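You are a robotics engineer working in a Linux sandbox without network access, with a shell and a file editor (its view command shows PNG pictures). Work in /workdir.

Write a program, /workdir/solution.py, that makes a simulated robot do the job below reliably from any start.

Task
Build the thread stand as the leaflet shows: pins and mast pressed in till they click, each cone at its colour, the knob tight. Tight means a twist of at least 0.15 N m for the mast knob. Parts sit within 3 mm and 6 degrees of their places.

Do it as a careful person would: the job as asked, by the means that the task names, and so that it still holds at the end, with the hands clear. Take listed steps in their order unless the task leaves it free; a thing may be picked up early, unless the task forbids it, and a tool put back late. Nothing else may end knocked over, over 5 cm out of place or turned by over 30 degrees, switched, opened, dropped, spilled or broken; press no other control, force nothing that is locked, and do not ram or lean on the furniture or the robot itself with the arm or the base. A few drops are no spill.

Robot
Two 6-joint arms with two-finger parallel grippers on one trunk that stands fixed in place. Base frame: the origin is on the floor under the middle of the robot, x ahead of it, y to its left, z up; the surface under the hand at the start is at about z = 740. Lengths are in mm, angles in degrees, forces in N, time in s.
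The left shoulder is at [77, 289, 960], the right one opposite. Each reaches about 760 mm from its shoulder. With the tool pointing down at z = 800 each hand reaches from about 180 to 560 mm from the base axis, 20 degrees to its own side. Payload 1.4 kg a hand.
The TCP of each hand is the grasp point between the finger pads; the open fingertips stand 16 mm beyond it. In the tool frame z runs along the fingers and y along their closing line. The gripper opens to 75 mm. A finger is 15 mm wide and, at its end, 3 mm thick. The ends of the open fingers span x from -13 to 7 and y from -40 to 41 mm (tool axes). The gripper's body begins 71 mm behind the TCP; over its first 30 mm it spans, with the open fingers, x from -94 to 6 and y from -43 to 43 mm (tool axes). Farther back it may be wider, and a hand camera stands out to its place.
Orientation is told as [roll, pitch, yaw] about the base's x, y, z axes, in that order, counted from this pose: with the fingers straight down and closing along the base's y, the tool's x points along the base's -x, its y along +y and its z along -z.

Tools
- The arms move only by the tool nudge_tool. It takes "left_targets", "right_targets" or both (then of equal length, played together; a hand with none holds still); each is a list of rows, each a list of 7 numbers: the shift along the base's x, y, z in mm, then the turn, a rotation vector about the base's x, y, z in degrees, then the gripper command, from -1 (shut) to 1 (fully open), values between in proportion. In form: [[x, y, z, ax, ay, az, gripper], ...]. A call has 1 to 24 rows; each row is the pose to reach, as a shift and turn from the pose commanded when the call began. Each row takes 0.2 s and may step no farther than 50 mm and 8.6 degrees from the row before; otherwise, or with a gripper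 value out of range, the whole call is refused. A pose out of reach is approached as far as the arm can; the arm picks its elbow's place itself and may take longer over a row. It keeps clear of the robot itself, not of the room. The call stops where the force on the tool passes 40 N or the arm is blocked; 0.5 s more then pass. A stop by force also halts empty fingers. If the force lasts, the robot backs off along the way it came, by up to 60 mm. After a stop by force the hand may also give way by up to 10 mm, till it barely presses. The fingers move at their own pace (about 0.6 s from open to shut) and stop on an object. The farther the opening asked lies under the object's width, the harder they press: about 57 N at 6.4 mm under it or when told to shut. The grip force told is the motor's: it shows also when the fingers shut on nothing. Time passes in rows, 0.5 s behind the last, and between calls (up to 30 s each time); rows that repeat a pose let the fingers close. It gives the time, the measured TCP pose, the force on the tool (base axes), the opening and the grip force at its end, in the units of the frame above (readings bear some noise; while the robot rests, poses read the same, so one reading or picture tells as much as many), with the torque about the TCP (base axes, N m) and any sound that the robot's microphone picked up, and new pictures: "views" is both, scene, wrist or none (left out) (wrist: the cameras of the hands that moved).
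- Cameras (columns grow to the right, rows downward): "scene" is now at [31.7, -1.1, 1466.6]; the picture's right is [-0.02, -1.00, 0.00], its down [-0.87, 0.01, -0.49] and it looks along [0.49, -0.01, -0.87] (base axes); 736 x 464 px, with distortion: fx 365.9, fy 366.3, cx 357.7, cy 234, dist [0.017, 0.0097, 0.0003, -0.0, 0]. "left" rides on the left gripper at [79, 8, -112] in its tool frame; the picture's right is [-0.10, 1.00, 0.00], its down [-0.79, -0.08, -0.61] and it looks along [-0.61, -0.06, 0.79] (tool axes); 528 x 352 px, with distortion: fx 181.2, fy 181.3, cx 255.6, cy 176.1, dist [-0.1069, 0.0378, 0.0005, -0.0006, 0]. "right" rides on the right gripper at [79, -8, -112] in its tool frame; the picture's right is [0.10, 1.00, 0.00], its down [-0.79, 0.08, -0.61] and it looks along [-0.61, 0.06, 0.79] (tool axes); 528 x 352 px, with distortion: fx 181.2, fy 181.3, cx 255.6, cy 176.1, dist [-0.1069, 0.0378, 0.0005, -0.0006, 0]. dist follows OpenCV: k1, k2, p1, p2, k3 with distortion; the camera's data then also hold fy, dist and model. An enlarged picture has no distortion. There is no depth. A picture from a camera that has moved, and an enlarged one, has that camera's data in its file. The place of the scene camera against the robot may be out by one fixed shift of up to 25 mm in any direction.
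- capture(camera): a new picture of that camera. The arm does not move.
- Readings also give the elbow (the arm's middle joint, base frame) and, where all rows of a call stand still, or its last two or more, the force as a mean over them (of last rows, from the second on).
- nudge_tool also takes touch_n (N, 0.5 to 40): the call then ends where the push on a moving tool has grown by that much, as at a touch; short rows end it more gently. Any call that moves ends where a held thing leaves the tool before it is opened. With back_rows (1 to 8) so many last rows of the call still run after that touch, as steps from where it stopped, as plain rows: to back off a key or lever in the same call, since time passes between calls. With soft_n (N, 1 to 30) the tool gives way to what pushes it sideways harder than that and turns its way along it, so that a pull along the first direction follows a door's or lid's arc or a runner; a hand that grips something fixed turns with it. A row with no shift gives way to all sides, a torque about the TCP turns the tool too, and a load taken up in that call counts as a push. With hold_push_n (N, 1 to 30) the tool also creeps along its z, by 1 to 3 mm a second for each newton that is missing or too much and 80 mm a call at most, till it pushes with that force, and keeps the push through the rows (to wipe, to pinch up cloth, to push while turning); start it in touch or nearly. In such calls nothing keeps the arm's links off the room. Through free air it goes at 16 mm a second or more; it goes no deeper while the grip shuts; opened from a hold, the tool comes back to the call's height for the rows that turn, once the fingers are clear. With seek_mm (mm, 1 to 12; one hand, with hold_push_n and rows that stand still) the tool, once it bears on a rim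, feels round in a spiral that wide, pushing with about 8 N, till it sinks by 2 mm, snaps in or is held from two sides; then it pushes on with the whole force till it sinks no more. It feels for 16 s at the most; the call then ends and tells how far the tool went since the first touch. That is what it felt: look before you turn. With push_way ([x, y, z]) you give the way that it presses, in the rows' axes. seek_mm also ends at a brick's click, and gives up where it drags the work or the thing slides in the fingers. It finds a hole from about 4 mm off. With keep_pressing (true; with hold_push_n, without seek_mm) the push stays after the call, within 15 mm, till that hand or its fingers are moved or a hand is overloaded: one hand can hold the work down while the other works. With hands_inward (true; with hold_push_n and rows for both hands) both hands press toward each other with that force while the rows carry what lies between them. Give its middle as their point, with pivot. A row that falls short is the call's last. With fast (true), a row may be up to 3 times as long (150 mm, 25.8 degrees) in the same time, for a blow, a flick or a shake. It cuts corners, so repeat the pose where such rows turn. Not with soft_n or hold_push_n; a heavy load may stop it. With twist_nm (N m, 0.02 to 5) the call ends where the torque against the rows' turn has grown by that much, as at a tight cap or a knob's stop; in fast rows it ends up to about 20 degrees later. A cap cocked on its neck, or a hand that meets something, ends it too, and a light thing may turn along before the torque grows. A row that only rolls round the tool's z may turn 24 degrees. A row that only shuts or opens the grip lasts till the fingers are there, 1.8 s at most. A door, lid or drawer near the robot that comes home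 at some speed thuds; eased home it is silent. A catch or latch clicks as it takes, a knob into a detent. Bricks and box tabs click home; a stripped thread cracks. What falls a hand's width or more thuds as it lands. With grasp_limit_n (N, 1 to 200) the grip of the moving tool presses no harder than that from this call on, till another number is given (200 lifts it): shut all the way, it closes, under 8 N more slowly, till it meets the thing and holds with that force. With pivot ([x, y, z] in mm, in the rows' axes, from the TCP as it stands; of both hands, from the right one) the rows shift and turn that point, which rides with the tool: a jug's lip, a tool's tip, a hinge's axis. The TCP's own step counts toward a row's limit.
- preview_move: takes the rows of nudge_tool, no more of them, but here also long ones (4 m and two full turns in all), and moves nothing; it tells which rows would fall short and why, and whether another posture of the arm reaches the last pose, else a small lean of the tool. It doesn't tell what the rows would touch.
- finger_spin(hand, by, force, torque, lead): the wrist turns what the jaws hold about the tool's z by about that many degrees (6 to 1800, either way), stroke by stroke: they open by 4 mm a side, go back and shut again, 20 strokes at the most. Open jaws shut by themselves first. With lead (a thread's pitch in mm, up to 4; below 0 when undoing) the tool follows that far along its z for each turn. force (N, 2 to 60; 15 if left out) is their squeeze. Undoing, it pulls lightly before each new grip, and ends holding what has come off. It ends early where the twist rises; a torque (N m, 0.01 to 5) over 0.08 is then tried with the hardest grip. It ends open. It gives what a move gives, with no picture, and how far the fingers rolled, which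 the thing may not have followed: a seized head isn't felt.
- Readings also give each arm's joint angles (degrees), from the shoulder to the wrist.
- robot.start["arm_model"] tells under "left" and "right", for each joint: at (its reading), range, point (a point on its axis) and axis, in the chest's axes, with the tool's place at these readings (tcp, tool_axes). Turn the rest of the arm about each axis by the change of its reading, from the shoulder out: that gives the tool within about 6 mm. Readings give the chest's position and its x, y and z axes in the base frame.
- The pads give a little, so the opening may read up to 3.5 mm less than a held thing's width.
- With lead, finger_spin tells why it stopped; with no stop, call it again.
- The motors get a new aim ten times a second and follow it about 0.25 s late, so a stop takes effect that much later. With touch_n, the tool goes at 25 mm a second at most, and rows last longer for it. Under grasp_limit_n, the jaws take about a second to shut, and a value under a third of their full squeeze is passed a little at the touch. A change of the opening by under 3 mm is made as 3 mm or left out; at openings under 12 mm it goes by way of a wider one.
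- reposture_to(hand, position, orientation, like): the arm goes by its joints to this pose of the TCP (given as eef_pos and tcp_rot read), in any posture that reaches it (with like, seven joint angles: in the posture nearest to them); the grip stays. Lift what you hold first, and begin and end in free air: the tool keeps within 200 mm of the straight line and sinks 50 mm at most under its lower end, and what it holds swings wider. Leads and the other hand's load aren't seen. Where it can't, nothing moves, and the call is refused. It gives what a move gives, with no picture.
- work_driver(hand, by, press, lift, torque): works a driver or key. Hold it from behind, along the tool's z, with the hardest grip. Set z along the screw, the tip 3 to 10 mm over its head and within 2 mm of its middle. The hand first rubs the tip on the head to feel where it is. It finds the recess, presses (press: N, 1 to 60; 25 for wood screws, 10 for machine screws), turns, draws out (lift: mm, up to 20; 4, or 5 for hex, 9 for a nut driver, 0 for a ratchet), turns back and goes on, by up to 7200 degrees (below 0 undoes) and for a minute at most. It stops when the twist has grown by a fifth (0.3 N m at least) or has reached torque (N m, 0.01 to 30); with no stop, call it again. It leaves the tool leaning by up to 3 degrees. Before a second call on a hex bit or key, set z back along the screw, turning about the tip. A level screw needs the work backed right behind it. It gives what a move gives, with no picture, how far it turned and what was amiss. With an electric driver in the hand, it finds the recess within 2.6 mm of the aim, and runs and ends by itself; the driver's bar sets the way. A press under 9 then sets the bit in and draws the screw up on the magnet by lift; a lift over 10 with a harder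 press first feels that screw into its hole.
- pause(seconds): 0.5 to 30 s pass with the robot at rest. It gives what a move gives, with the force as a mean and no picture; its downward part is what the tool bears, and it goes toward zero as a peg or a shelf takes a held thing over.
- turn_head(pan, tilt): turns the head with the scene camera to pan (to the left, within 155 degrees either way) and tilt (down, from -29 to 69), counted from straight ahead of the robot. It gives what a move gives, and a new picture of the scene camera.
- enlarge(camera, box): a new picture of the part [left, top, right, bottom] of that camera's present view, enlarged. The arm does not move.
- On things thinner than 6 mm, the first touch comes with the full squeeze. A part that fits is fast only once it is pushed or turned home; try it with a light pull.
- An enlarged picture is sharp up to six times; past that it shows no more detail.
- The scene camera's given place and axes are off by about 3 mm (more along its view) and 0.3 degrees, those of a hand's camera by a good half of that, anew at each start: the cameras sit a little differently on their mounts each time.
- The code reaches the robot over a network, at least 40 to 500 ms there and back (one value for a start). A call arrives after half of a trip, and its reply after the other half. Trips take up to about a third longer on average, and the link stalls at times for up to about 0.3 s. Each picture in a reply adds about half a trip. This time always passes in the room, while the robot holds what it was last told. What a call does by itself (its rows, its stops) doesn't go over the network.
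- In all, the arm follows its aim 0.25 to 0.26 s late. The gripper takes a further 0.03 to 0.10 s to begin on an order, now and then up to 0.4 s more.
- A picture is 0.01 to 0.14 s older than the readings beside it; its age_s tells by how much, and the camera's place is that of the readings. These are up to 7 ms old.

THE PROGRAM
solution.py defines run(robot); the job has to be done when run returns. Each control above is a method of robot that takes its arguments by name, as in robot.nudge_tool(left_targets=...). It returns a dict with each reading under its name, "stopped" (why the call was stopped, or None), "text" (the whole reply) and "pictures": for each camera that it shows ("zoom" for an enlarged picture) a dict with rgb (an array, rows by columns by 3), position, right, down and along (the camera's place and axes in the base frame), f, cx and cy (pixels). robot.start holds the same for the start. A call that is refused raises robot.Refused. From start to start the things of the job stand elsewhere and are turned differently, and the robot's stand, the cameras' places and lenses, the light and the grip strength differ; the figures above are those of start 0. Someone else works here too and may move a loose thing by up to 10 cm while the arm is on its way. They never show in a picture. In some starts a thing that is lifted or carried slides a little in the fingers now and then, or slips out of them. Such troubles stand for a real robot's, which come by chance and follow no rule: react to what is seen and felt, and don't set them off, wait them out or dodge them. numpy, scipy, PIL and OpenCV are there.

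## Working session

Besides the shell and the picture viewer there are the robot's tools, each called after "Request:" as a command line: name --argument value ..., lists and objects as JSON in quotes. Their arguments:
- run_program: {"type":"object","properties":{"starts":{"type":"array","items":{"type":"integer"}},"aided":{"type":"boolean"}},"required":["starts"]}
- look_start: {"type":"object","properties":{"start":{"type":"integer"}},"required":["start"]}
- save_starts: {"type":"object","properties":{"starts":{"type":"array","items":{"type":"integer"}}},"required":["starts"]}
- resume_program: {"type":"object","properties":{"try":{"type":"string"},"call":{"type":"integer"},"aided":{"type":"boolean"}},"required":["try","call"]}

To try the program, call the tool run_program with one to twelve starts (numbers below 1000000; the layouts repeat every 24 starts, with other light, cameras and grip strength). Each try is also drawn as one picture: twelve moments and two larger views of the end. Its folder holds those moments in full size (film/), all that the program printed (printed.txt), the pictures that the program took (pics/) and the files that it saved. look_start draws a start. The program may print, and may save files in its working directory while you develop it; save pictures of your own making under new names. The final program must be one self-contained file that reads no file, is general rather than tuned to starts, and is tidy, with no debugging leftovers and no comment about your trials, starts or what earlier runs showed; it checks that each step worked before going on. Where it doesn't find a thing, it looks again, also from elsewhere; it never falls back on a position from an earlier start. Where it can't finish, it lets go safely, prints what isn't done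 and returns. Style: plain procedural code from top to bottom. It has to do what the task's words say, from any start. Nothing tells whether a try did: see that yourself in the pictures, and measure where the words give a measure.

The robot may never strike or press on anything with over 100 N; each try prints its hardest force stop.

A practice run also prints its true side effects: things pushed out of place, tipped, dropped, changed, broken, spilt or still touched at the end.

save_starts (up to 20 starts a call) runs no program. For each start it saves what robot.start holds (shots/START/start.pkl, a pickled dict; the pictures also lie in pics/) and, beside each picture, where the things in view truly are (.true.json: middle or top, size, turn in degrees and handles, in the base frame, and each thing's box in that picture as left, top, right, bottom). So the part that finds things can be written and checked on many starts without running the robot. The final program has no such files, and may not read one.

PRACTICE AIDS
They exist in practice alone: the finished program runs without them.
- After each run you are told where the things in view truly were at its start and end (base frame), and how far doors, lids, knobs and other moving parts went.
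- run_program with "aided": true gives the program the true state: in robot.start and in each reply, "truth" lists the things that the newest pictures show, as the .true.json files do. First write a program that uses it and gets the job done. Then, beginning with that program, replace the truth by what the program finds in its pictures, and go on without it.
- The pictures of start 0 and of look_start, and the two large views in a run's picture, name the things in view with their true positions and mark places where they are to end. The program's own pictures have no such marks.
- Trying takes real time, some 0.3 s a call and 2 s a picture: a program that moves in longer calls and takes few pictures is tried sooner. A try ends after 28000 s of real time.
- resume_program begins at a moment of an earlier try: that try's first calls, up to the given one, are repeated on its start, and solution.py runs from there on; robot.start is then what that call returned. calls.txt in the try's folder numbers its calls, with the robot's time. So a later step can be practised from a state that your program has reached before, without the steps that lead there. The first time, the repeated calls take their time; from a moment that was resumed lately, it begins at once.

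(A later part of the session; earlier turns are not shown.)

Request:
run_program --starts '[124,125,127,128,130,133,134,135,137,139,140,146]'

```text
start 124: the program ran to its end; ended at 1608 s after 1039 calls; force stops 0; side effects: none; picture: runs/033_start124/film.png
truly, at the start (base frame, mm): felt disc middle [430.0, 285.0, 761.0], turned -90.0 degrees; cone holder middle [283.0, -449.0, 751.0], turned 164.0 degrees; yellow overlock cone middle [530.0, 321.0, 793.0], turned -180.0 degrees; felt disc middle [430.0, 200.0, 761.0], turned -90.0 degrees; cone holder middle [309.0, -122.0, 766.0], turned -63.0 degrees; green overlock cone middle [595.0, 311.0, 793.0], turned -102.0 degrees; felt disc middle [345.0, 285.0, 761.0], turned -90.0 degrees; cone holder middle [348.0, -240.0, 766.0], turned -120.0 degrees; red overlock cone middle [521.0, 168.0, 793.0], turned 81.0 degrees; felt disc middle [345.0, 200.0, 761.0], turned -90.0 degrees; cone holder middle [409.0, -385.0, 766.0], turned -139.0 degrees; thread guide bar middle [370.0, -30.0, 763.0], turned -90.0 degrees; spool pin middle [595.0, -253.0, 792.0], turned -90.0 degrees; spool pin middle [595.0, -388.0, 792.0], turned -90.0 degrees; guide mast middle [350.0, -350.0, 840.0], turned -90.0 degrees; mast knob middle [483.0, -257.0, 761.0], turned 156.0 degrees
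truly, at the end (base frame, mm): felt disc middle [540.0, 12.0, 771.0], turned -90.0 degrees; cone holder middle [541.0, -162.0, 789.0], turned -143.0 degrees; yellow overlock cone middle [540.0, 83.0, 816.0], turned 135.0 degrees; felt disc middle [541.0, -92.0, 771.0], turned -101.0 degrees; cone holder middle [540.0, 82.0, 789.0], turned -11.0 degrees; green overlock cone middle [541.0, 13.0, 816.0], turned -132.0 degrees; felt disc middle [539.0, 82.0, 771.0], turned -120.0 degrees; cone holder middle [540.0, 12.0, 789.0], turned -134.0 degrees; red overlock cone middle [541.0, -90.0, 816.0], turned 51.0 degrees; felt disc middle [540.0, -161.0, 771.0], turned -135.0 degrees; cone holder middle [541.0, -92.0, 789.0], turned -123.0 degrees; blue overlock cone middle [540.0, -162.0, 816.0], turned 37.0 degrees; thread guide bar middle [540.0, -40.0, 921.0], turned -91.0 degrees; spool pin middle [540.0, 12.0, 799.0], turned -60.0 degrees; guide mast middle [540.0, -40.0, 846.0], turned -91.0 degrees; mast knob middle [540.0, -40.0, 935.0], turned 20.0 degrees
The thread stand is built.

start 125: the program ran to its end; ended at 1663 s after 1047 calls; force stops 0; side effects: none; picture: runs/033_start125/film.png
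truly, at the start (base frame, mm): felt disc middle [430.0, 335.0, 761.0], turned -90.0 degrees; cone holder middle [446.0, -124.0, 766.0], turned -104.0 degrees; yellow overlock cone middle [515.0, 335.0, 793.0], turned -90.0 degrees; felt disc middle [430.0, 250.0, 761.0], turned -90.0 degrees; cone holder middle [486.0, -318.0, 766.0], turned -41.0 degrees; green overlock cone middle [691.0, 303.0, 782.0], turned 107.0 degrees; felt disc middle [345.0, 335.0, 761.0], turned -90.0 degrees; cone holder middle [455.0, 50.0, 766.0], turned 136.0 degrees; red overlock cone middle [528.0, 225.0, 793.0], turned 76.0 degrees; felt disc middle [345.0, 250.0, 761.0], turned -90.0 degrees; cone holder middle [310.0, -332.0, 766.0], turned -157.0 degrees; blue overlock cone middle [612.0, 236.0, 793.0], turned 136.0 degrees; thread guide bar middle [370.0, 20.0, 763.0], turned -90.0 degrees; spool pin middle [595.0, -203.0, 792.0], turned -90.0 degrees; spool pin middle [595.0, -248.0, 792.0], turned -90.0 degrees; spool pin middle [595.0, -293.0, 792.0], turned -90.0 degrees
truly, at the end (base frame, mm): felt disc middle [541.0, -41.0, 771.0], turned -63.0 degrees; cone holder middle [540.0, 62.0, 789.0], turned -57.0 degrees; yellow overlock cone middle [540.0, 133.0, 816.0], turned -135.0 degrees; felt disc middle [540.0, 61.0, 771.0], turned -149.0 degrees; green overlock cone middle [538.0, 62.0, 816.0], turned 78.0 degrees; felt disc middle [541.0, 132.0, 771.0], turned -150.0 degrees; cone holder middle [541.0, 132.0, 789.0], turned -177.0 degrees; red overlock cone middle [541.0, -40.0, 816.0], turned 17.0 degrees; felt disc middle [541.0, -111.0, 771.0], turned -135.0 degrees; cone holder middle [540.0, -111.0, 789.0], turned 161.0 degrees; blue overlock cone middle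 [540.0, -110.0, 816.0], turned 90.0 degrees; thread guide bar middle [540.0, 10.0, 921.0], turned -86.0 degrees; spool pin middle [540.0, -112.0, 798.0], turned -89.0 degrees; guide mast middle [540.0, 10.0, 846.0], turned -90.0 degrees; mast knob middle [540.0, 10.0, 935.0], turned 134.0 degrees; yellow t-shirt middle [567.0, -596.0, 766.0], its own corners (two of the hem, then the upper outer ends) [[585.0, -604.0, 741.0], [551.0, -546.0, 741.0], [529.0, -509.0, 745.0], [633.0, -669.0, 741.0]], the middle of its top edge [566.0, -481.0, 741.0], 24% lying open
The thread stand is built.

start 127: the program ran to its end; ended at 1665 s after 1158 calls; force stops 0; side effects: none; picture: runs/033_start127/film.png
truly, at the start (base frame, mm): felt disc middle [480.0, 285.0, 761.0], turned -90.0 degrees; cone holder middle [566.0, -452.0, 751.0], turned 159.0 degrees; yellow overlock cone middle [576.0, 307.0, 793.0], turned 28.0 degrees; felt disc middle [480.0, 200.0, 761.0], turned -90.0 degrees; cone holder middle [359.0, -183.0, 766.0], turned 118.0 degrees; green overlock cone middle [674.0, 306.0, 793.0], turned 58.0 degrees; felt disc middle [395.0, 285.0, 761.0], turned -90.0 degrees; cone holder middle [465.0, -5.0, 766.0], turned -71.0 degrees; red overlock cone middle [556.0, 219.0, 793.0], turned -91.0 degrees; felt disc middle [395.0, 200.0, 761.0], turned -90.0 degrees; cone holder middle [327.0, -251.0, 755.0], turned 26.0 degrees; blue overlock cone middle [666.0, 203.0, 793.0], turned 10.0 degrees; thread guide bar middle [420.0, -30.0, 763.0], turned -90.0 degrees; spool pin middle [645.0, -253.0, 792.0], turned -90.0 degrees; spool pin middle [645.0, -298.0, 792.0], turned -90.0 degrees; spool pin middle [645.0, -343.0, 792.0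], turned -90.0 degrees
truly, at the end (base frame, mm): felt disc middle [590.0, 12.0, 771.0], turned -96.0 degrees; yellow overlock cone middle [590.0, 83.0, 816.0], turned -17.0 degrees; felt disc middle [590.0, -92.0, 771.0], turned -120.0 degrees; cone holder middle [591.0, 12.0, 789.0], turned -125.0 degrees; green overlock cone middle [590.0, 11.0, 816.0], turned 99.0 degrees; felt disc middle [590.0, 82.0, 771.0], turned -121.0 degrees; cone holder middle [591.0, 82.0, 789.0], turned -94.0 degrees; red overlock cone middle [592.0, -92.0, 816.0], turned -119.0 degrees; felt disc middle [591.0, -161.0, 771.0], turned -118.0 degrees; cone holder middle [591.0, -92.0, 789.0], turned -4.0 degrees; blue overlock cone middle [591.0, -161.0, 816.0], turned 10.0 degrees; thread guide bar middle [590.0, -40.0, 921.0], turned -90.0 degrees; spool pin middle [590.0, 12.0, 798.0], turned -60.0 degrees; spool pin middle [590.0, 82.0, 798.0], turned -46.0 degrees; guide mast middle [590.0, -40.0, 846.0], turned -90.0 degrees; mast knob middle [590.0, -40.0, 935.0], turned -55.0 degrees
The thread stand is built.

start 128: the program ran to its end; ended at 1358 s after 917 calls; force stops 0; side effects: none; picture: runs/033_start128/film.png
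truly, at the start (base frame, mm): felt disc middle [430.0, 235.0, 761.0], turned -90.0 degrees; cone holder middle [441.0, -107.0, 766.0], turned -94.0 degrees; yellow overlock cone middle [515.0, 235.0, 793.0], turned -90.0 degrees; felt disc middle [430.0, 150.0, 761.0], turned -90.0 degrees; cone holder middle [305.0, -122.0, 766.0], turned -55.0 degrees; green overlock cone middle [600.0, 235.0, 793.0], turned -90.0 degrees; felt disc middle [345.0, 235.0, 761.0], turned -90.0 degrees; cone holder middle [269.0, -377.0, 751.0], turned -88.0 degrees; red overlock cone middle [515.0, 150.0, 793.0], turned -90.0 degrees; felt disc middle [345.0, 150.0, 761.0], turned -90.0 degrees; cone holder middle [364.0, -283.0, 766.0], turned -30.0 degrees; blue overlock cone middle [615.0, 157.0, 793.0], turned 20.0 degrees; thread guide bar middle [370.0, -80.0, 763.0], turned -90.0 degrees; spool pin middle [595.0, -303.0, 792.0], turned -90.0 degrees; spool pin middle [595.0, -348.0, 792.0], turned -90.0 degrees; spool pin middle [595.0, -393.0, 792.0], turned -90.0 degrees
truly, at the end (base frame, mm): felt disc middle [539.0, 33.0, 771.0], turned -104.0 degrees; cone holder middle [540.0, 32.0, 789.0], turned -64.0 degrees; yellow overlock cone middle [540.0, 34.0, 816.0], turned -120.0 degrees; felt disc middle [540.0, -141.0, 771.0], turned -165.0 degrees; cone holder middle [540.0, -142.0, 789.0], turned -99.0 degrees; green overlock cone middle [539.0, -37.0, 816.0], turned -119.0 degrees; felt disc middle [540.0, -37.0, 771.0], turned -119.0 degrees; cone holder middle [540.0, -211.0, 789.0], turned 84.0 degrees; red overlock cone middle [539.0, -142.0, 816.0], turned -120.0 degrees; felt disc middle [540.0, -211.0, 771.0], turned -104.0 degrees; cone holder middle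 [539.0, -38.0, 789.0], turned 15.0 degrees; blue overlock cone middle [539.0, -211.0, 816.0], turned 22.0 degrees; thread guide bar middle [540.0, -90.0, 921.0], turned 90.0 degrees; spool pin middle [540.0, 32.0, 799.0], turned -61.0 degrees; guide mast middle [540.0, -90.0, 846.0], turned -90.0 degrees; mast knob middle [540.0, -90.0, 935.0], turned -35.0 degrees
The thread stand is built.

start 130: the program ran to its end; ended at 1726 s after 1080 calls; force stops 0; side effects: none; picture: runs/033_start130/film.png
truly, at the start (base frame, mm): felt disc middle [380.0, 435.0, 761.0], turned -90.0 degrees; cone holder middle [599.0, -279.0, 755.0], turned -76.0 degrees; yellow overlock cone middle [465.0, 435.0, 793.0], turned -90.0 degrees; felt disc middle [380.0, 350.0, 761.0], turned -90.0 degrees; cone holder middle [338.0, -114.0, 766.0], turned -132.0 degrees; green overlock cone middle [533.0, 451.0, 793.0], turned 5.0 degrees; felt disc middle [295.0, 435.0, 761.0], turned -90.0 degrees; cone holder middle [354.0, 215.0, 766.0], turned 90.0 degrees; red overlock cone middle [465.0, 350.0, 793.0], turned -90.0 degrees; felt disc middle [295.0, 350.0, 761.0], turned -90.0 degrees; cone holder middle [415.0, -166.0, 766.0], turned 1.0 degrees; blue overlock cone middle [535.0, 313.0, 793.0], turned 106.0 degrees; thread guide bar middle [320.0, 120.0, 763.0], turned -90.0 degrees; spool pin middle [545.0, -103.0, 792.0], turned -90.0 degrees; spool pin middle [545.0, -148.0, 792.0], turned -90.0 degrees; spool pin middle [545.0, -193.0, 792.0], turned -90.0 degrees
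truly, at the end (base frame, mm): felt disc middle [490.0, -12.0, 771.0], turned -151.0 degrees; yellow overlock cone middle [490.0, 232.0, 816.0], turned -150.0 degrees; felt disc middle [490.0, 58.0, 771.0], turned -150.0 degrees; cone holder middle [489.0, -12.0, 789.0], turned -121.0 degrees; green overlock cone middle [491.0, 160.0, 816.0], turned 112.0 degrees; felt disc middle [490.0, 161.0, 771.0], turned -35.0 degrees; cone holder middle [490.0, 232.0, 789.0], turned 75.0 degrees; red overlock cone middle [489.0, 59.0, 816.0], turned -135.0 degrees; felt disc middle [490.0, 232.0, 771.0], turned 150.0 degrees; cone holder middle [490.0, 162.0, 789.0], turned -157.0 degrees; blue overlock cone middle [489.0, -12.0, 816.0], turned 62.0 degrees; thread guide bar middle [490.0, 110.0, 921.0], turned -90.0 degrees; guide mast middle [490.0, 110.0, 846.0], turned -90.0 degrees; mast knob middle [490.0, 110.0, 935.0], turned 62.0 degrees; yellow t-shirt middle [517.0, -496.0, 766.0], its own corners (two of the hem, then the upper outer ends) [[535.0, -504.0, 741.0], [501.0, -446.0, 741.0], [479.0, -409.0, 745.0], [583.0, -569.0, 741.0]], the middle of its top edge [517.0, -381.0, 741.0], 24% lying open
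The thread stand is built.

start 133: the program ran to its end; ended at 1422 s after 988 calls; force stops 0; side effects: stand knob on the floor; picture: runs/033_start133/film.png
truly, at the start (base frame, mm): felt disc middle [330.0, 385.0, 761.0], turned -90.0 degrees; cone holder middle [375.0, -168.0, 766.0], turned -86.0 degrees; yellow overlock cone middle [425.0, 403.0, 793.0], turned 90.0 degrees; felt disc middle [330.0, 300.0, 761.0], turned -90.0 degrees; cone holder middle [298.0, -116.0, 766.0], turned -33.0 degrees; green overlock cone middle [541.0, 420.0, 793.0], turned -57.0 degrees; felt disc middle [245.0, 385.0, 761.0], turned -90.0 degrees; cone holder middle [334.0, -267.0, 766.0], turned 99.0 degrees; red overlock cone middle [415.0, 300.0, 793.0], turned -90.0 degrees; felt disc middle [245.0, 300.0, 761.0], turned -90.0 degrees; cone holder middle [387.0, -229.0, 766.0], turned 3.0 degrees; blue overlock cone middle [512.0, 278.0, 793.0], turned -163.0 degrees; thread guide bar middle [270.0, 70.0, 763.0], turned -90.0 degrees; spool pin middle [495.0, -153.0, 792.0], turned -90.0 degrees; spool pin middle [495.0, -198.0, 792.0], turned -90.0 degrees; spool pin middle [495.0, -243.0, 792.0], turned -90.0 degrees
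truly, at the end (base frame, mm): felt disc middle [432.0, -61.0, 773.0], turned -166.0 degrees; cone holder middle [435.0, 8.0, 791.0], turned -46.0 degrees; yellow overlock cone middle [442.0, 183.0, 818.0], turned 24.0 degrees; felt disc middle [434.0, 8.0, 773.0], turned -137.0 degrees; cone holder middle [441.0, 182.0, 791.0], turned 24.0 degrees; green overlock cone middle [442.0, 111.0, 818.0], turned -102.0 degrees; felt disc middle [438.0, 113.0, 773.0], turned 177.0 degrees; cone holder middle [432.0, -62.0, 791.0], turned 107.0 degrees; red overlock cone middle [438.0, 9.0, 818.0], turned -136.0 degrees; felt disc middle [440.0, 182.0, 773.0], turned -48.0 degrees; blue overlock cone middle [435.0, -63.0, 818.0], turned 151.0 degrees; thread guide bar middle [445.0, 60.0, 923.0], turned -86.0 degrees; spool pin middle [442.0, 183.0, 801.0], turned -62.0 degrees; guide mast middle [440.0, 60.0, 848.0], turned 88.0 degrees; mast knob middle [453.0, -1.0, 12.0], turned -53.0 degrees; yellow t-shirt middle [467.0, -546.0, 766.0], its own corners (two of the hem, then the upper outer ends) [[485.0, -554.0, 741.0], [451.0, -496.0, 741.0], [429.0, -459.0, 745.0], [533.0, -619.0, 741.0]], the middle of its top edge [466.0, -431.0, 741.0], 24% lying open
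Stopped: the left hand does not get to its place. Not done: knob, last check.

start 134: the program ran to its end; ended at 1718 s after 1004 calls; force stops 0; side effects: none; picture: runs/033_start134/film.png
truly, at the start (base frame, mm): felt disc middle [380.0, 435.0, 761.0], turned -90.0 degrees; cone holder middle [448.0, -301.0, 751.0], turned -2.0 degrees; yellow overlock cone middle [465.0, 435.0, 793.0], turned -90.0 degrees; felt disc middle [380.0, 350.0, 761.0], turned -90.0 degrees; cone holder middle [379.0, -262.0, 766.0], turned 107.0 degrees; green overlock cone middle [552.0, 418.0, 793.0], turned 3.0 degrees; felt disc middle [295.0, 435.0, 761.0], turned -90.0 degrees; cone holder middle [229.0, 180.0, 755.0], turned -134.0 degrees; red overlock cone middle [485.0, 312.0, 793.0], turned -76.0 degrees; felt disc middle [295.0, 350.0, 761.0], turned -90.0 degrees; cone holder middle [333.0, -143.0, 766.0], turned -121.0 degrees; blue overlock cone middle [626.0, 366.0, 782.0], turned 13.0 degrees; thread guide bar middle [320.0, 120.0, 763.0], turned -90.0 degrees; spool pin middle [545.0, -103.0, 792.0], turned -90.0 degrees; spool pin middle [545.0, -148.0, 792.0], turned -90.0 degrees; spool pin middle [545.0, -193.0, 792.0], turned -90.0 degrees
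truly, at the end (base frame, mm): felt disc middle [491.0, 57.0, 771.0], turned -152.0 degrees; cone holder middle [490.0, -12.0, 789.0], turned 94.0 degrees; yellow overlock cone middle [489.0, 233.0, 816.0], turned -105.0 degrees; felt disc middle [491.0, -12.0, 771.0], turned -164.0 degrees; cone holder middle [490.0, 58.0, 789.0], turned 85.0 degrees; green overlock cone middle [489.0, 162.0, 816.0], turned -8.0 degrees; felt disc middle [490.0, 162.0, 771.0], turned 174.0 degrees; cone holder middle [490.0, 232.0, 789.0], turned 136.0 degrees; red overlock cone middle [490.0, 58.0, 816.0], turned -121.0 degrees; felt disc middle [491.0, 232.0, 771.0], turned 167.0 degrees; cone holder middle [490.0, 162.0, 789.0], turned -25.0 degrees; blue overlock cone middle [489.0, -11.0, 816.0], turned -17.0 degrees; thread guide bar middle [520.0, 62.0, 822.0], turned -74.0 degrees; spool pin middle [490.0, 232.0, 798.0], turned -45.0 degrees; guide mast middle [490.0, 110.0, 846.0], turned -89.0 degrees; mast knob middle [491.0, 110.0, 941.0], turned -154.0 degrees
Stopped: the guide bar is not in its place. Not done: knob, last check.

start 135: the program ran to its end; ended at 794 s after 504 calls; force stops 0; side effects: none; picture: runs/033_start135/film.png
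truly, at the start (base frame, mm): felt disc middle [380.0, 235.0, 761.0], turned -90.0 degrees; cone holder middle [335.0, -484.0, 755.0], turned 130.0 degrees; yellow overlock cone middle [465.0, 235.0, 793.0], turned -90.0 degrees; felt disc middle [380.0, 150.0, 761.0], turned -90.0 degrees; cone holder middle [316.0, -324.0, 766.0], turned 106.0 degrees; green overlock cone middle [668.0, 235.0, 758.0], turned 89.0 degrees; felt disc middle [295.0, 235.0, 761.0], turned -90.0 degrees; cone holder middle [572.0, -505.0, 751.0], turned -1.0 degrees; red overlock cone middle [465.0, 150.0, 793.0], turned -90.0 degrees; felt disc middle [295.0, 150.0, 761.0], turned -90.0 degrees; cone holder middle [385.0, -460.0, 766.0], turned 47.0 degrees; blue overlock cone middle [551.0, 126.0, 793.0], turned 149.0 degrees; thread guide bar middle [320.0, -80.0, 763.0], turned -90.0 degrees; spool pin middle [545.0, -303.0, 792.0], turned -90.0 degrees; spool pin middle [545.0, -348.0, 792.0], turned -90.0 degrees; spool pin middle [545.0, -393.0, 792.0], turned -90.0 degrees
truly, at the end (base frame, mm): felt disc middle [491.0, -38.0, 771.0], turned -135.0 degrees; cone holder middle [335.0, -484.0, 755.0], turned 130.0 degrees; yellow overlock cone middle [465.0, 235.0, 793.0], turned -90.0 degrees; felt disc middle [491.0, -212.0, 771.0], turned -92.0 degrees; cone holder middle [491.0, 32.0, 789.0], turned 96.0 degrees; green overlock cone middle [668.0, 235.0, 758.0], turned 89.0 degrees; felt disc middle [491.0, 31.0, 771.0], turned -75.0 degrees; cone holder middle [491.0, -143.0, 789.0], turned 24.0 degrees; red overlock cone middle [465.0, 150.0, 793.0], turned -90.0 degrees; felt disc middle [491.0, -142.0, 771.0], turned -104.0 degrees; cone holder middle [490.0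, -39.0, 789.0], turned 94.0 degrees; blue overlock cone middle [551.0, 126.0, 793.0], turned 149.0 degrees; thread guide bar middle [320.0, -80.0, 763.0], turned -90.0 degrees; spool pin middle [491.0, 32.0, 798.0], turned -46.0 degrees; spool pin middle [490.0, -38.0, 798.0], turned -44.0 degrees; spool pin middle [491.0, -142.0, 798.0], turned -43.0 degrees
Stopped: a holder is out of reach. Not done: holders, cones, mast, guide bar, knob, last check.

start 137: the program ran to its end; ended at 1730 s after 979 calls; force stops 0; side effects: none; picture: runs/033_start137/film.png
truly, at the start (base frame, mm): felt disc middle [380.0, 285.0, 761.0], turned -90.0 degrees; cone holder middle [452.0, -380.0, 766.0], turned -48.0 degrees; yellow overlock cone middle [483.0, 300.0, 793.0], turned -87.0 degrees; felt disc middle [380.0, 200.0, 761.0], turned -90.0 degrees; cone holder middle [343.0, -454.0, 751.0], turned -162.0 degrees; green overlock cone middle [622.0, 384.0, 758.0], turned -37.0 degrees; felt disc middle [295.0, 285.0, 761.0], turned -90.0 degrees; cone holder middle [395.0, -344.0, 766.0], turned -82.0 degrees; red overlock cone middle [465.0, 200.0, 793.0], turned -90.0 degrees; felt disc middle [295.0, 200.0, 761.0], turned -90.0 degrees; cone holder middle [263.0, -408.0, 766.0], turned 129.0 degrees; blue overlock cone middle [593.0, 237.0, 793.0], turned 84.0 degrees; thread guide bar middle [320.0, -30.0, 763.0], turned -90.0 degrees; spool pin middle [545.0, -253.0, 792.0], turned -90.0 degrees; spool pin middle [545.0, -298.0, 792.0], turned -90.0 degrees; spool pin middle [545.0, -343.0, 792.0], turned -90.0 degrees
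truly, at the end (base frame, mm): felt disc middle [489.0, 13.0, 771.0], turned -135.0 degrees; cone holder middle [490.0, 82.0, 789.0], turned 11.0 degrees; yellow overlock cone middle [489.0, 83.0, 816.0], turned -117.0 degrees; felt disc middle [489.0, -92.0, 771.0], turned -117.0 degrees; green overlock cone middle [490.0, 13.0, 816.0], turned -113.0 degrees; felt disc middle [490.0, 82.0, 771.0], turned -105.0 degrees; red overlock cone middle [490.0, -91.0, 816.0], turned -120.0 degrees; felt disc middle [490.0, -161.0, 771.0], turned -120.0 degrees; cone holder middle [490.0, -92.0, 789.0], turned 143.0 degrees; blue overlock cone middle [489.0, -161.0, 816.0], turned 24.0 degrees; thread guide bar middle [490.0, -40.0, 921.0], turned -90.0 degrees; spool pin middle [490.0, 12.0, 798.0], turned -45.0 degrees; guide mast middle [490.0, -40.0, 846.0], turned -90.0 degrees; mast knob middle [490.0, -40.0, 935.0], turned 165.0 degrees; yellow t-shirt middle [517.0, -646.0, 766.0], its own corners (two of the hem, then the upper outer ends) [[535.0, -654.0, 741.0], [501.0, -596.0, 741.0], [479.0, -559.0, 745.0], [583.0, -719.0, 741.0]], the middle of its top edge [516.0, -531.0, 741.0], 24% lying open
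The thread stand is built.

start 139: the program ran to its end; ended at 1768 s after 985 calls; force stops 0; side effects: none; picture: runs/033_start139/film.png
truly, at the start (base frame, mm): felt disc middle [430.0, 235.0, 761.0], turned -90.0 degrees; cone holder middle [311.0, -130.0, 766.0], turned -48.0 degrees; yellow overlock cone middle [515.0, 235.0, 793.0], turned -90.0 degrees; felt disc middle [430.0, 150.0, 761.0], turned -90.0 degrees; cone holder middle [459.0, -279.0, 766.0], turned 125.0 degrees; green overlock cone middle [731.0, 247.0, 758.0], turned 95.0 degrees; felt disc middle [345.0, 235.0, 761.0], turned -90.0 degrees; cone holder middle [452.0, -458.0, 766.0], turned 118.0 degrees; red overlock cone middle [524.0, 129.0, 793.0], turned 43.0 degrees; felt disc middle [345.0, 150.0, 761.0], turned -90.0 degrees; blue overlock cone middle [601.0, 167.0, 793.0], turned -177.0 degrees; thread guide bar middle [370.0, -80.0, 763.0], turned -90.0 degrees; spool pin middle [595.0, -303.0, 792.0], turned -90.0 degrees; spool pin middle [595.0, -348.0, 792.0], turned -90.0 degrees; spool pin middle [595.0, -393.0, 792.0], turned -90.0 degrees; spool pin middle [595.0, -438.0, 792.0], turned -90.0 degrees
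truly, at the end (base frame, mm): felt disc middle [540.0, 31.0, 771.0], turned -120.0 degrees; cone holder middle [541.0, -212.0, 789.0], turned -33.0 degrees; yellow overlock cone middle [540.0, 33.0, 816.0], turned -105.0 degrees; felt disc middle [540.0, -141.0, 771.0], turned -165.0 degrees; cone holder middle [541.0, 32.0, 789.0], turned 137.0 degrees; green overlock cone middle [540.0, -38.0, 816.0], turned 97.0 degrees; felt disc middle [540.0, -38.0, 771.0], turned -135.0 degrees; red overlock cone middle [541.0, -141.0, 816.0], turned 13.0 degrees; felt disc middle [541.0, -212.0, 771.0], turned -104.0 degrees; blue overlock cone middle [541.0, -212.0, 816.0], turned 168.0 degrees; thread guide bar middle [540.0, -90.0, 921.0], turned 90.0 degrees; spool pin middle [540.0, -38.0, 798.0], turned -60.0 degrees; guide mast middle [540.0, -90.0, 846.0], turned -90.0 degrees; mast knob middle [540.0, -90.0, 935.0], turned -5.0 degrees; yellow t-shirt middle [567.0, -696.0, 766.0], its own corners (two of the hem, then the upper outer ends) [[585.0, -704.0, 741.0], [551.0, -646.0, 741.0], [529.0, -609.0, 745.0], [633.0, -769.0, 741.0]], the middle of its top edge [566.0, -581.0, 741.0], 24% lying open
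The thread stand is built.

start 140: the program ran to its end; ended at 1697 s after 1118 calls; force stops 0; side effects: none; picture: runs/033_start140/film.png
truly, at the start (base frame, mm): felt disc middle [380.0, 235.0, 761.0], turned -90.0 degrees; cone holder middle [286.0, -453.0, 766.0], turned -98.0 degrees; yellow overlock cone middle [467.0, 244.0, 793.0], turned 145.0 degrees; felt disc middle [380.0, 150.0, 761.0], turned -90.0 degrees; cone holder middle [556.0, -508.0, 751.0], turned -29.0 degrees; green overlock cone middle [563.0, 247.0, 793.0], turned -111.0 degrees; felt disc middle [295.0, 235.0, 761.0], turned -90.0 degrees; cone holder middle [372.0, -502.0, 751.0], turned -178.0 degrees; red overlock cone middle [473.0, 124.0, 793.0], turned -61.0 degrees; felt disc middle [295.0, 150.0, 761.0], turned -90.0 degrees; cone holder middle [371.0, -148.0, 766.0], turned 64.0 degrees; blue overlock cone middle [639.0, 211.0, 782.0], turned -174.0 degrees; thread guide bar middle [320.0, -80.0, 763.0], turned -90.0 degrees; spool pin middle [545.0, -303.0, 792.0], turned -90.0 degrees; spool pin middle [545.0, -348.0, 792.0], turned -90.0 degrees; spool pin middle [545.0, -393.0, 792.0], turned -90.0 degrees
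truly, at the end (base frame, mm): felt disc middle [491.0, -38.0, 771.0], turned -135.0 degrees; yellow overlock cone middle [490.0, 34.0, 816.0], turned 101.0 degrees; felt disc middle [491.0, -213.0, 771.0], turned -106.0 degrees; green overlock cone middle [490.0, -37.0, 816.0], turned -140.0 degrees; felt disc middle [490.0, 33.0, 771.0], turned -89.0 degrees; red overlock cone middle [490.0, -141.0, 816.0], turned -92.0 degrees; felt disc middle [490.0, -141.0, 771.0], turned -101.0 degrees; cone holder middle [491.0, 32.0, 789.0], turned 100.0 degrees; blue overlock cone middle [490.0, -212.0, 816.0], turned 170.0 degrees; thread guide bar middle [490.0, -90.0, 921.0], turned 89.0 degrees; spool pin middle [490.0, 32.0, 798.0], turned -46.0 degrees; guide mast middle [490.0, -90.0, 846.0], turned -91.0 degrees; mast knob middle [490.0, -90.0, 935.0], turned -126.0 degrees; yellow t-shirt middle [517.0, -696.0, 766.0], its own corners (two of the hem, then the upper outer ends) [[535.0, -704.0, 741.0], [501.0, -646.0, 741.0], [479.0, -609.0, 745.0], [583.0, -769.0, 741.0]], the middle of its top edge [516.0, -581.0, 741.0], 24% lying open
The thread stand is built.

start 146: the program ran to its end; ended at 1658 s after 1104 calls; force stops 0; side effects: none; picture: runs/033_start146/film.png
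truly, at the start (base frame, mm): felt disc middle [430.0, 335.0, 761.0], turned -90.0 degrees; cone holder middle [303.0, -101.0, 766.0], turned 72.0 degrees; yellow overlock cone middle [547.0, 345.0, 793.0], turned 107.0 degrees; felt disc middle [430.0, 250.0, 761.0], turned -90.0 degrees; cone holder middle [281.0, -167.0, 755.0], turned -118.0 degrees; green overlock cone middle [687.0, 298.0, 782.0], turned -157.0 degrees; felt disc middle [345.0, 335.0, 761.0], turned -90.0 degrees; cone holder middle [429.0, -350.0, 766.0], turned 169.0 degrees; red overlock cone middle [515.0, 250.0, 793.0], turned -90.0 degrees; felt disc middle [345.0, 250.0, 761.0], turned -90.0 degrees; cone holder middle [305.0, -233.0, 766.0], turned 69.0 degrees; blue overlock cone middle [577.0, 269.0, 793.0], turned 86.0 degrees; thread guide bar middle [370.0, 20.0, 763.0], turned -90.0 degrees; spool pin middle [595.0, -203.0, 792.0], turned -90.0 degrees; spool pin middle [595.0, -248.0, 792.0], turned -90.0 degrees; spool pin middle [595.0, -293.0, 792.0], turned -90.0 degrees
truly, at the end (base frame, mm): felt disc middle [541.0, 63.0, 771.0], turned -166.0 degrees; cone holder middle [541.0, 133.0, 789.0], turned 148.0 degrees; yellow overlock cone middle [541.0, 132.0, 816.0], turned 110.0 degrees; felt disc middle [541.0, -42.0, 771.0], turned -113.0 degrees; cone holder middle [540.0, -111.0, 789.0], turned 158.0 degrees; green overlock cone middle [540.0, 64.0, 816.0], turned -142.0 degrees; felt disc middle [541.0, 132.0, 771.0], turned -142.0 degrees; cone holder middle [541.0, 63.0, 789.0], turned -176.0 degrees; red overlock cone middle [540.0, -41.0, 816.0], turned -120.0 degrees; felt disc middle [540.0, -111.0, 771.0], turned -135.0 degrees; cone holder middle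 [540.0, -42.0, 789.0], turned 146.0 degrees; blue overlock cone middle [539.0, -110.0, 816.0], turned 26.0 degrees; thread guide bar middle [540.0, 10.0, 921.0], turned -86.0 degrees; spool pin middle [540.0, -112.0, 799.0], turned -76.0 degrees; guide mast middle [540.0, 10.0, 846.0], turned -90.0 degrees; mast knob middle [540.0, 10.0, 935.0], turned 10.0 degrees
The thread stand is built.
```

```bash
cd /workdir/runs; for d in 033_start*; do echo "== $d $(grep -E 'say (dip \[|PULL)' $d/log.txt | grep -B1 PULL | grep -v '^--' | sed -E 's/.*say dip (\[[^]]*\]).*/dip\1/; s/.*PULL \[[^]]* ([-0-9.]+) *\] \[[^,]*,[^,]*, ([-0-9.]+)\] (.).*/(\1 \2N \3)/; s/ +/ /g' | tr '\n' ' ' | cut -c1-420)"; grep -E "TROUBLE|HUNT|STOPPED|WOUND|FELL|putting|laying|say lost" $d/log.txt | sed -E 's/; the commanded.*//' | cut -c1-150 | head -12; done
```

```text
== 033_start124 dip[-0.8 -1.1 1.7] (9.1 0.0N F) dip[-0.2 0.6 -1.5] (7.7 -1.9N F) dip[0.8 0.1 1.4] (9.3 -1.7N F) dip[-2. -1.3 1.6] (12.5 -2.1N F) dip[-1.5 -0.6 -0.8] (8.1 -0.5N F) dip[ 0. -0. -0.9] (3.9 0.2N T) dip[0. 0.2 1.8] (8.9 -0.8N F) 
[345 503s] say TROUBLE the holder is not between the fingers
== 033_start125 dip[-0.5 -0.7 1.3] (7.7 -2.1N F) dip[-0.9 -1.5 1.6] (5.4 -1.0N T) 
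[226 348s] say TROUBLE the left hand was stopped on its way: stopped in row 19 (left hand): the held thing left the tool
[396 608s] say TROUBLE the holder is not where it was
[663 1018s] say TROUBLE the left hand was stopped on its way: stopped in row 1 (left hand): the held thing left the tool
== 033_start127 dip[-1.2 -0.8 2.3] (7. -1.7N F) dip[-0.8 -0.5 2. ] (8.2 -1.2N F) dip[-1.4 0.4 -1. ] (8.3 0.8N F) dip[-1.7 -0.7 0.2] (12. -1.2N F) dip[-1.6 -1.3 -1.5] (10. -1.6N F) dip[-1.1 -1.6 -0.7] (6. -1.3N T) 
== 033_start128 dip[-0.9 -1.2 1.9] (6.6 -1.7N F) dip[-0.9 -1.1 1.9] (9.9 -1.3N F) dip[-0.2 0.8 -1.4] (9.8 -1.6N F) dip[-0.8 -0.8 -1.4] (10.7 -1.5N F) 
== 033_start130 dip[-0.2 0.5 1.8] (8.6 -1.7N F) dip[-0.5 0.4 2.1] (7.2 -1.8N F) 
[450 696s] say TROUBLE the left hand was stopped on its way: stopped in row 6 (left hand): the held thing left the tool
[572 880s] say WOUND UP [ 0.3  0.3  0.2  4.6 -0.6  0.3] [-20.    5.6 -20.2]
[584 897s] say WOUND UP [0.  0.  0.8 3.2 0.  0. ] [-16.7  10.  -16.2]
[591 909s] say FELL SHORT [20.5 -6.5 26.3 -3.9 -7.3  1.5]
[692 1018s] say TROUBLE the mast does not go into its place
[692 1018s] say laying down
[727 1113s] say TROUBLE the mast is not between the fingers
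== 033_start133 dip[ 1.6 0.4 -1.2] (8.3 -1.0N F) dip[ 0.5 -0.6 -1. ] (9. -1.3N F) dip[0.8 0.5 2.5] (8.8 -0.9N F) dip[ 0.9 -0. -1. ] (9.1 -1.5N F) dip[ 0.2 -0.3 -0.9] (9.7 -2.2N F) dip[-0. 0.7 -0.4] (12.7 -2.0N F) dip[-0.8 0.6 -0.8] (10.6 -1.2N F) dip[ 1.5 -0.9 -0.9] (9.6 -1.3N F) dip[-1.8 0.2 -0.8] (3.6 -1.0N T) 
[593 892s] say FELL SHORT [ 206.8  321.6 -119.2   -6.6   18.5    0.8]
[594 893s] say FELL SHORT [ 207.5  320.7 -120.8   -6.6   18.7    0.4]
[595 894s] say FELL SHORT [ 207.6  320.7 -120.9   -6.6   18.7    0.4]
[595 894s] say TROUBLE the right hand does not get to its place
[595 894s] say putting back [-190.  -310.5  -16.3]
[689 984s] say laying down
[690 986s] say FELL SHORT [ 71.2 171.8 -45.6 -40.8  13.6 -44.1]
[706 1036s] say TROUBLE the mast lies badly in the fingers
[706 1036s] say putting back [-200.1 -192.2  -13. ]
[934 1327s] say TROUBLE the knob does not go into its place
[934 1327s] say putting back [-122.3 -229.8  -17.8]
[980 1396s] say HUNT knob
== 033_start134 dip[ 1.1 0.5 -1.7] (8.9 -1.7N F) dip[ 0.8 -0.1 -1.4] (8.4 -0.6N F) dip[0.6 0.2 2.2] (7.1 -0.9N F) dip[ 0.3 -0.5 -1.1] (9.2 -1.6N F) dip[ 0.4 0.2 -1.4] (7.5 -1.4N F) dip[-1.2 -0.3 2.3] (9.9 -1.2N F) dip[-0.5 -0.1 -1. ] (7.7 -2.7N F) dip[ 1.5 -0.6 -1.3] (11.2 -1.6N F) dip[0.1 0.3 1.4] (12.2 -0.1N F) dip[-0.3 -0.4 1.5] (4.5 -2.1N T) 
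[380 679s] say TROUBLE the holder is not where it was
[386 691s] say HUNT holder
[694 1263s] say HUNT bar
[944 1617s] say TROUBLE the knob does not go into its place
[944 1617s] say putting back [-237.2 -185.8  -15.4]
[1004 1716s] say STOPPED the guide bar is not in its place ['knob', 'last check']
== 033_start135 
[405 660s] say HUNT holder
[454 728s] say HUNT holder
[504 794s] say STOPPED a holder is out of reach ['holders', 'cones', 'mast', 'guide bar', 'knob', 'last check']
== 033_start137 dip[-1. -1.3 2.2] (9.7 -2.3N F) dip[-0.5 -0.8 0.8] (11.7 -0.8N F) dip[ 0. -0.9 2.8] (6.4 -1.8N F) dip[-0.7 -1. -0.7] (11.9 -1.9N F) 
[350 603s] say TROUBLE the right hand was stopped on its way: stopped in row 6 (right hand): the held thing left the tool
== 033_start139 dip[-0.9 -1.3 1.6] (5.3 -0.6N T) dip[-0.9 2.3 -1.4] (8.9 -0.4N F) dip[ 0. -1.1 2.1] (7.7 -1.9N F) dip[ 0.7 -1.4 -0.8] (6.4 -1.9N F) dip[ 0.3 -1.7 -1.4] (7.8 -2.4N F) dip[0.5 2. 1.5] (8.6 -0.7N F) 
[358 618s] say TROUBLE the holder is not where it was
== 033_start140 dip[-0.1 -0.2 -1. ] (9.7 -1.9N F) dip[ 0.3 -0.4 -1.1] (10.3 -0.4N F) dip[ 0.3 -0.9 2. ] (6.7 -1.2N F) dip[-0. -0.4 -1.2] (10.7 -1.7N F) dip[ 1. -0.8 -0.8] (8.9 -1.3N F) dip[-0.2 -1. -0.9] (7.9 -1.3N F) dip[ 1.3 -0.4 2.7] (7.9 -1.3N F) dip[-0.5 1.1 -0.6] (10.7 -1.4N F) dip[ 1. -2.9 -1.7] (9.8 -1.6N F) 
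[427 659s] say HUNT holder
[866 1239s] say TROUBLE the knob does not go into its place
[866 1239s] say putting back [ -68.8 -189.   -18.1]
== 033_start146 dip[-0.6 -1. 1.7] (11.3 0.4N F) dip[-0.6 -0.8 1.5] (10.5 -0.5N F) dip[0.8 0.4 1.4] (7.6 -0.6N F) dip[ 0. -0.5 -2. ] (6.1 -1.6N F) dip[ 0. -0.3 -2.1] (12.3 -1.6N F) dip[-2.5 -1.2 -2.4] (10.1 -1.8N F) dip[-2.9 -0.4 -2.4] (10. -1.6N F) dip[-1.5 -0.7 -2.1] (9.8 -2.4N F) dip[ 0.3 -0.1 1. ] (5.5 -1.5N T) 
[784 1086s] say TROUBLE the knob does not go into its place
[784 1086s] say putting back [-129.8 -154.9  -17.6]
```

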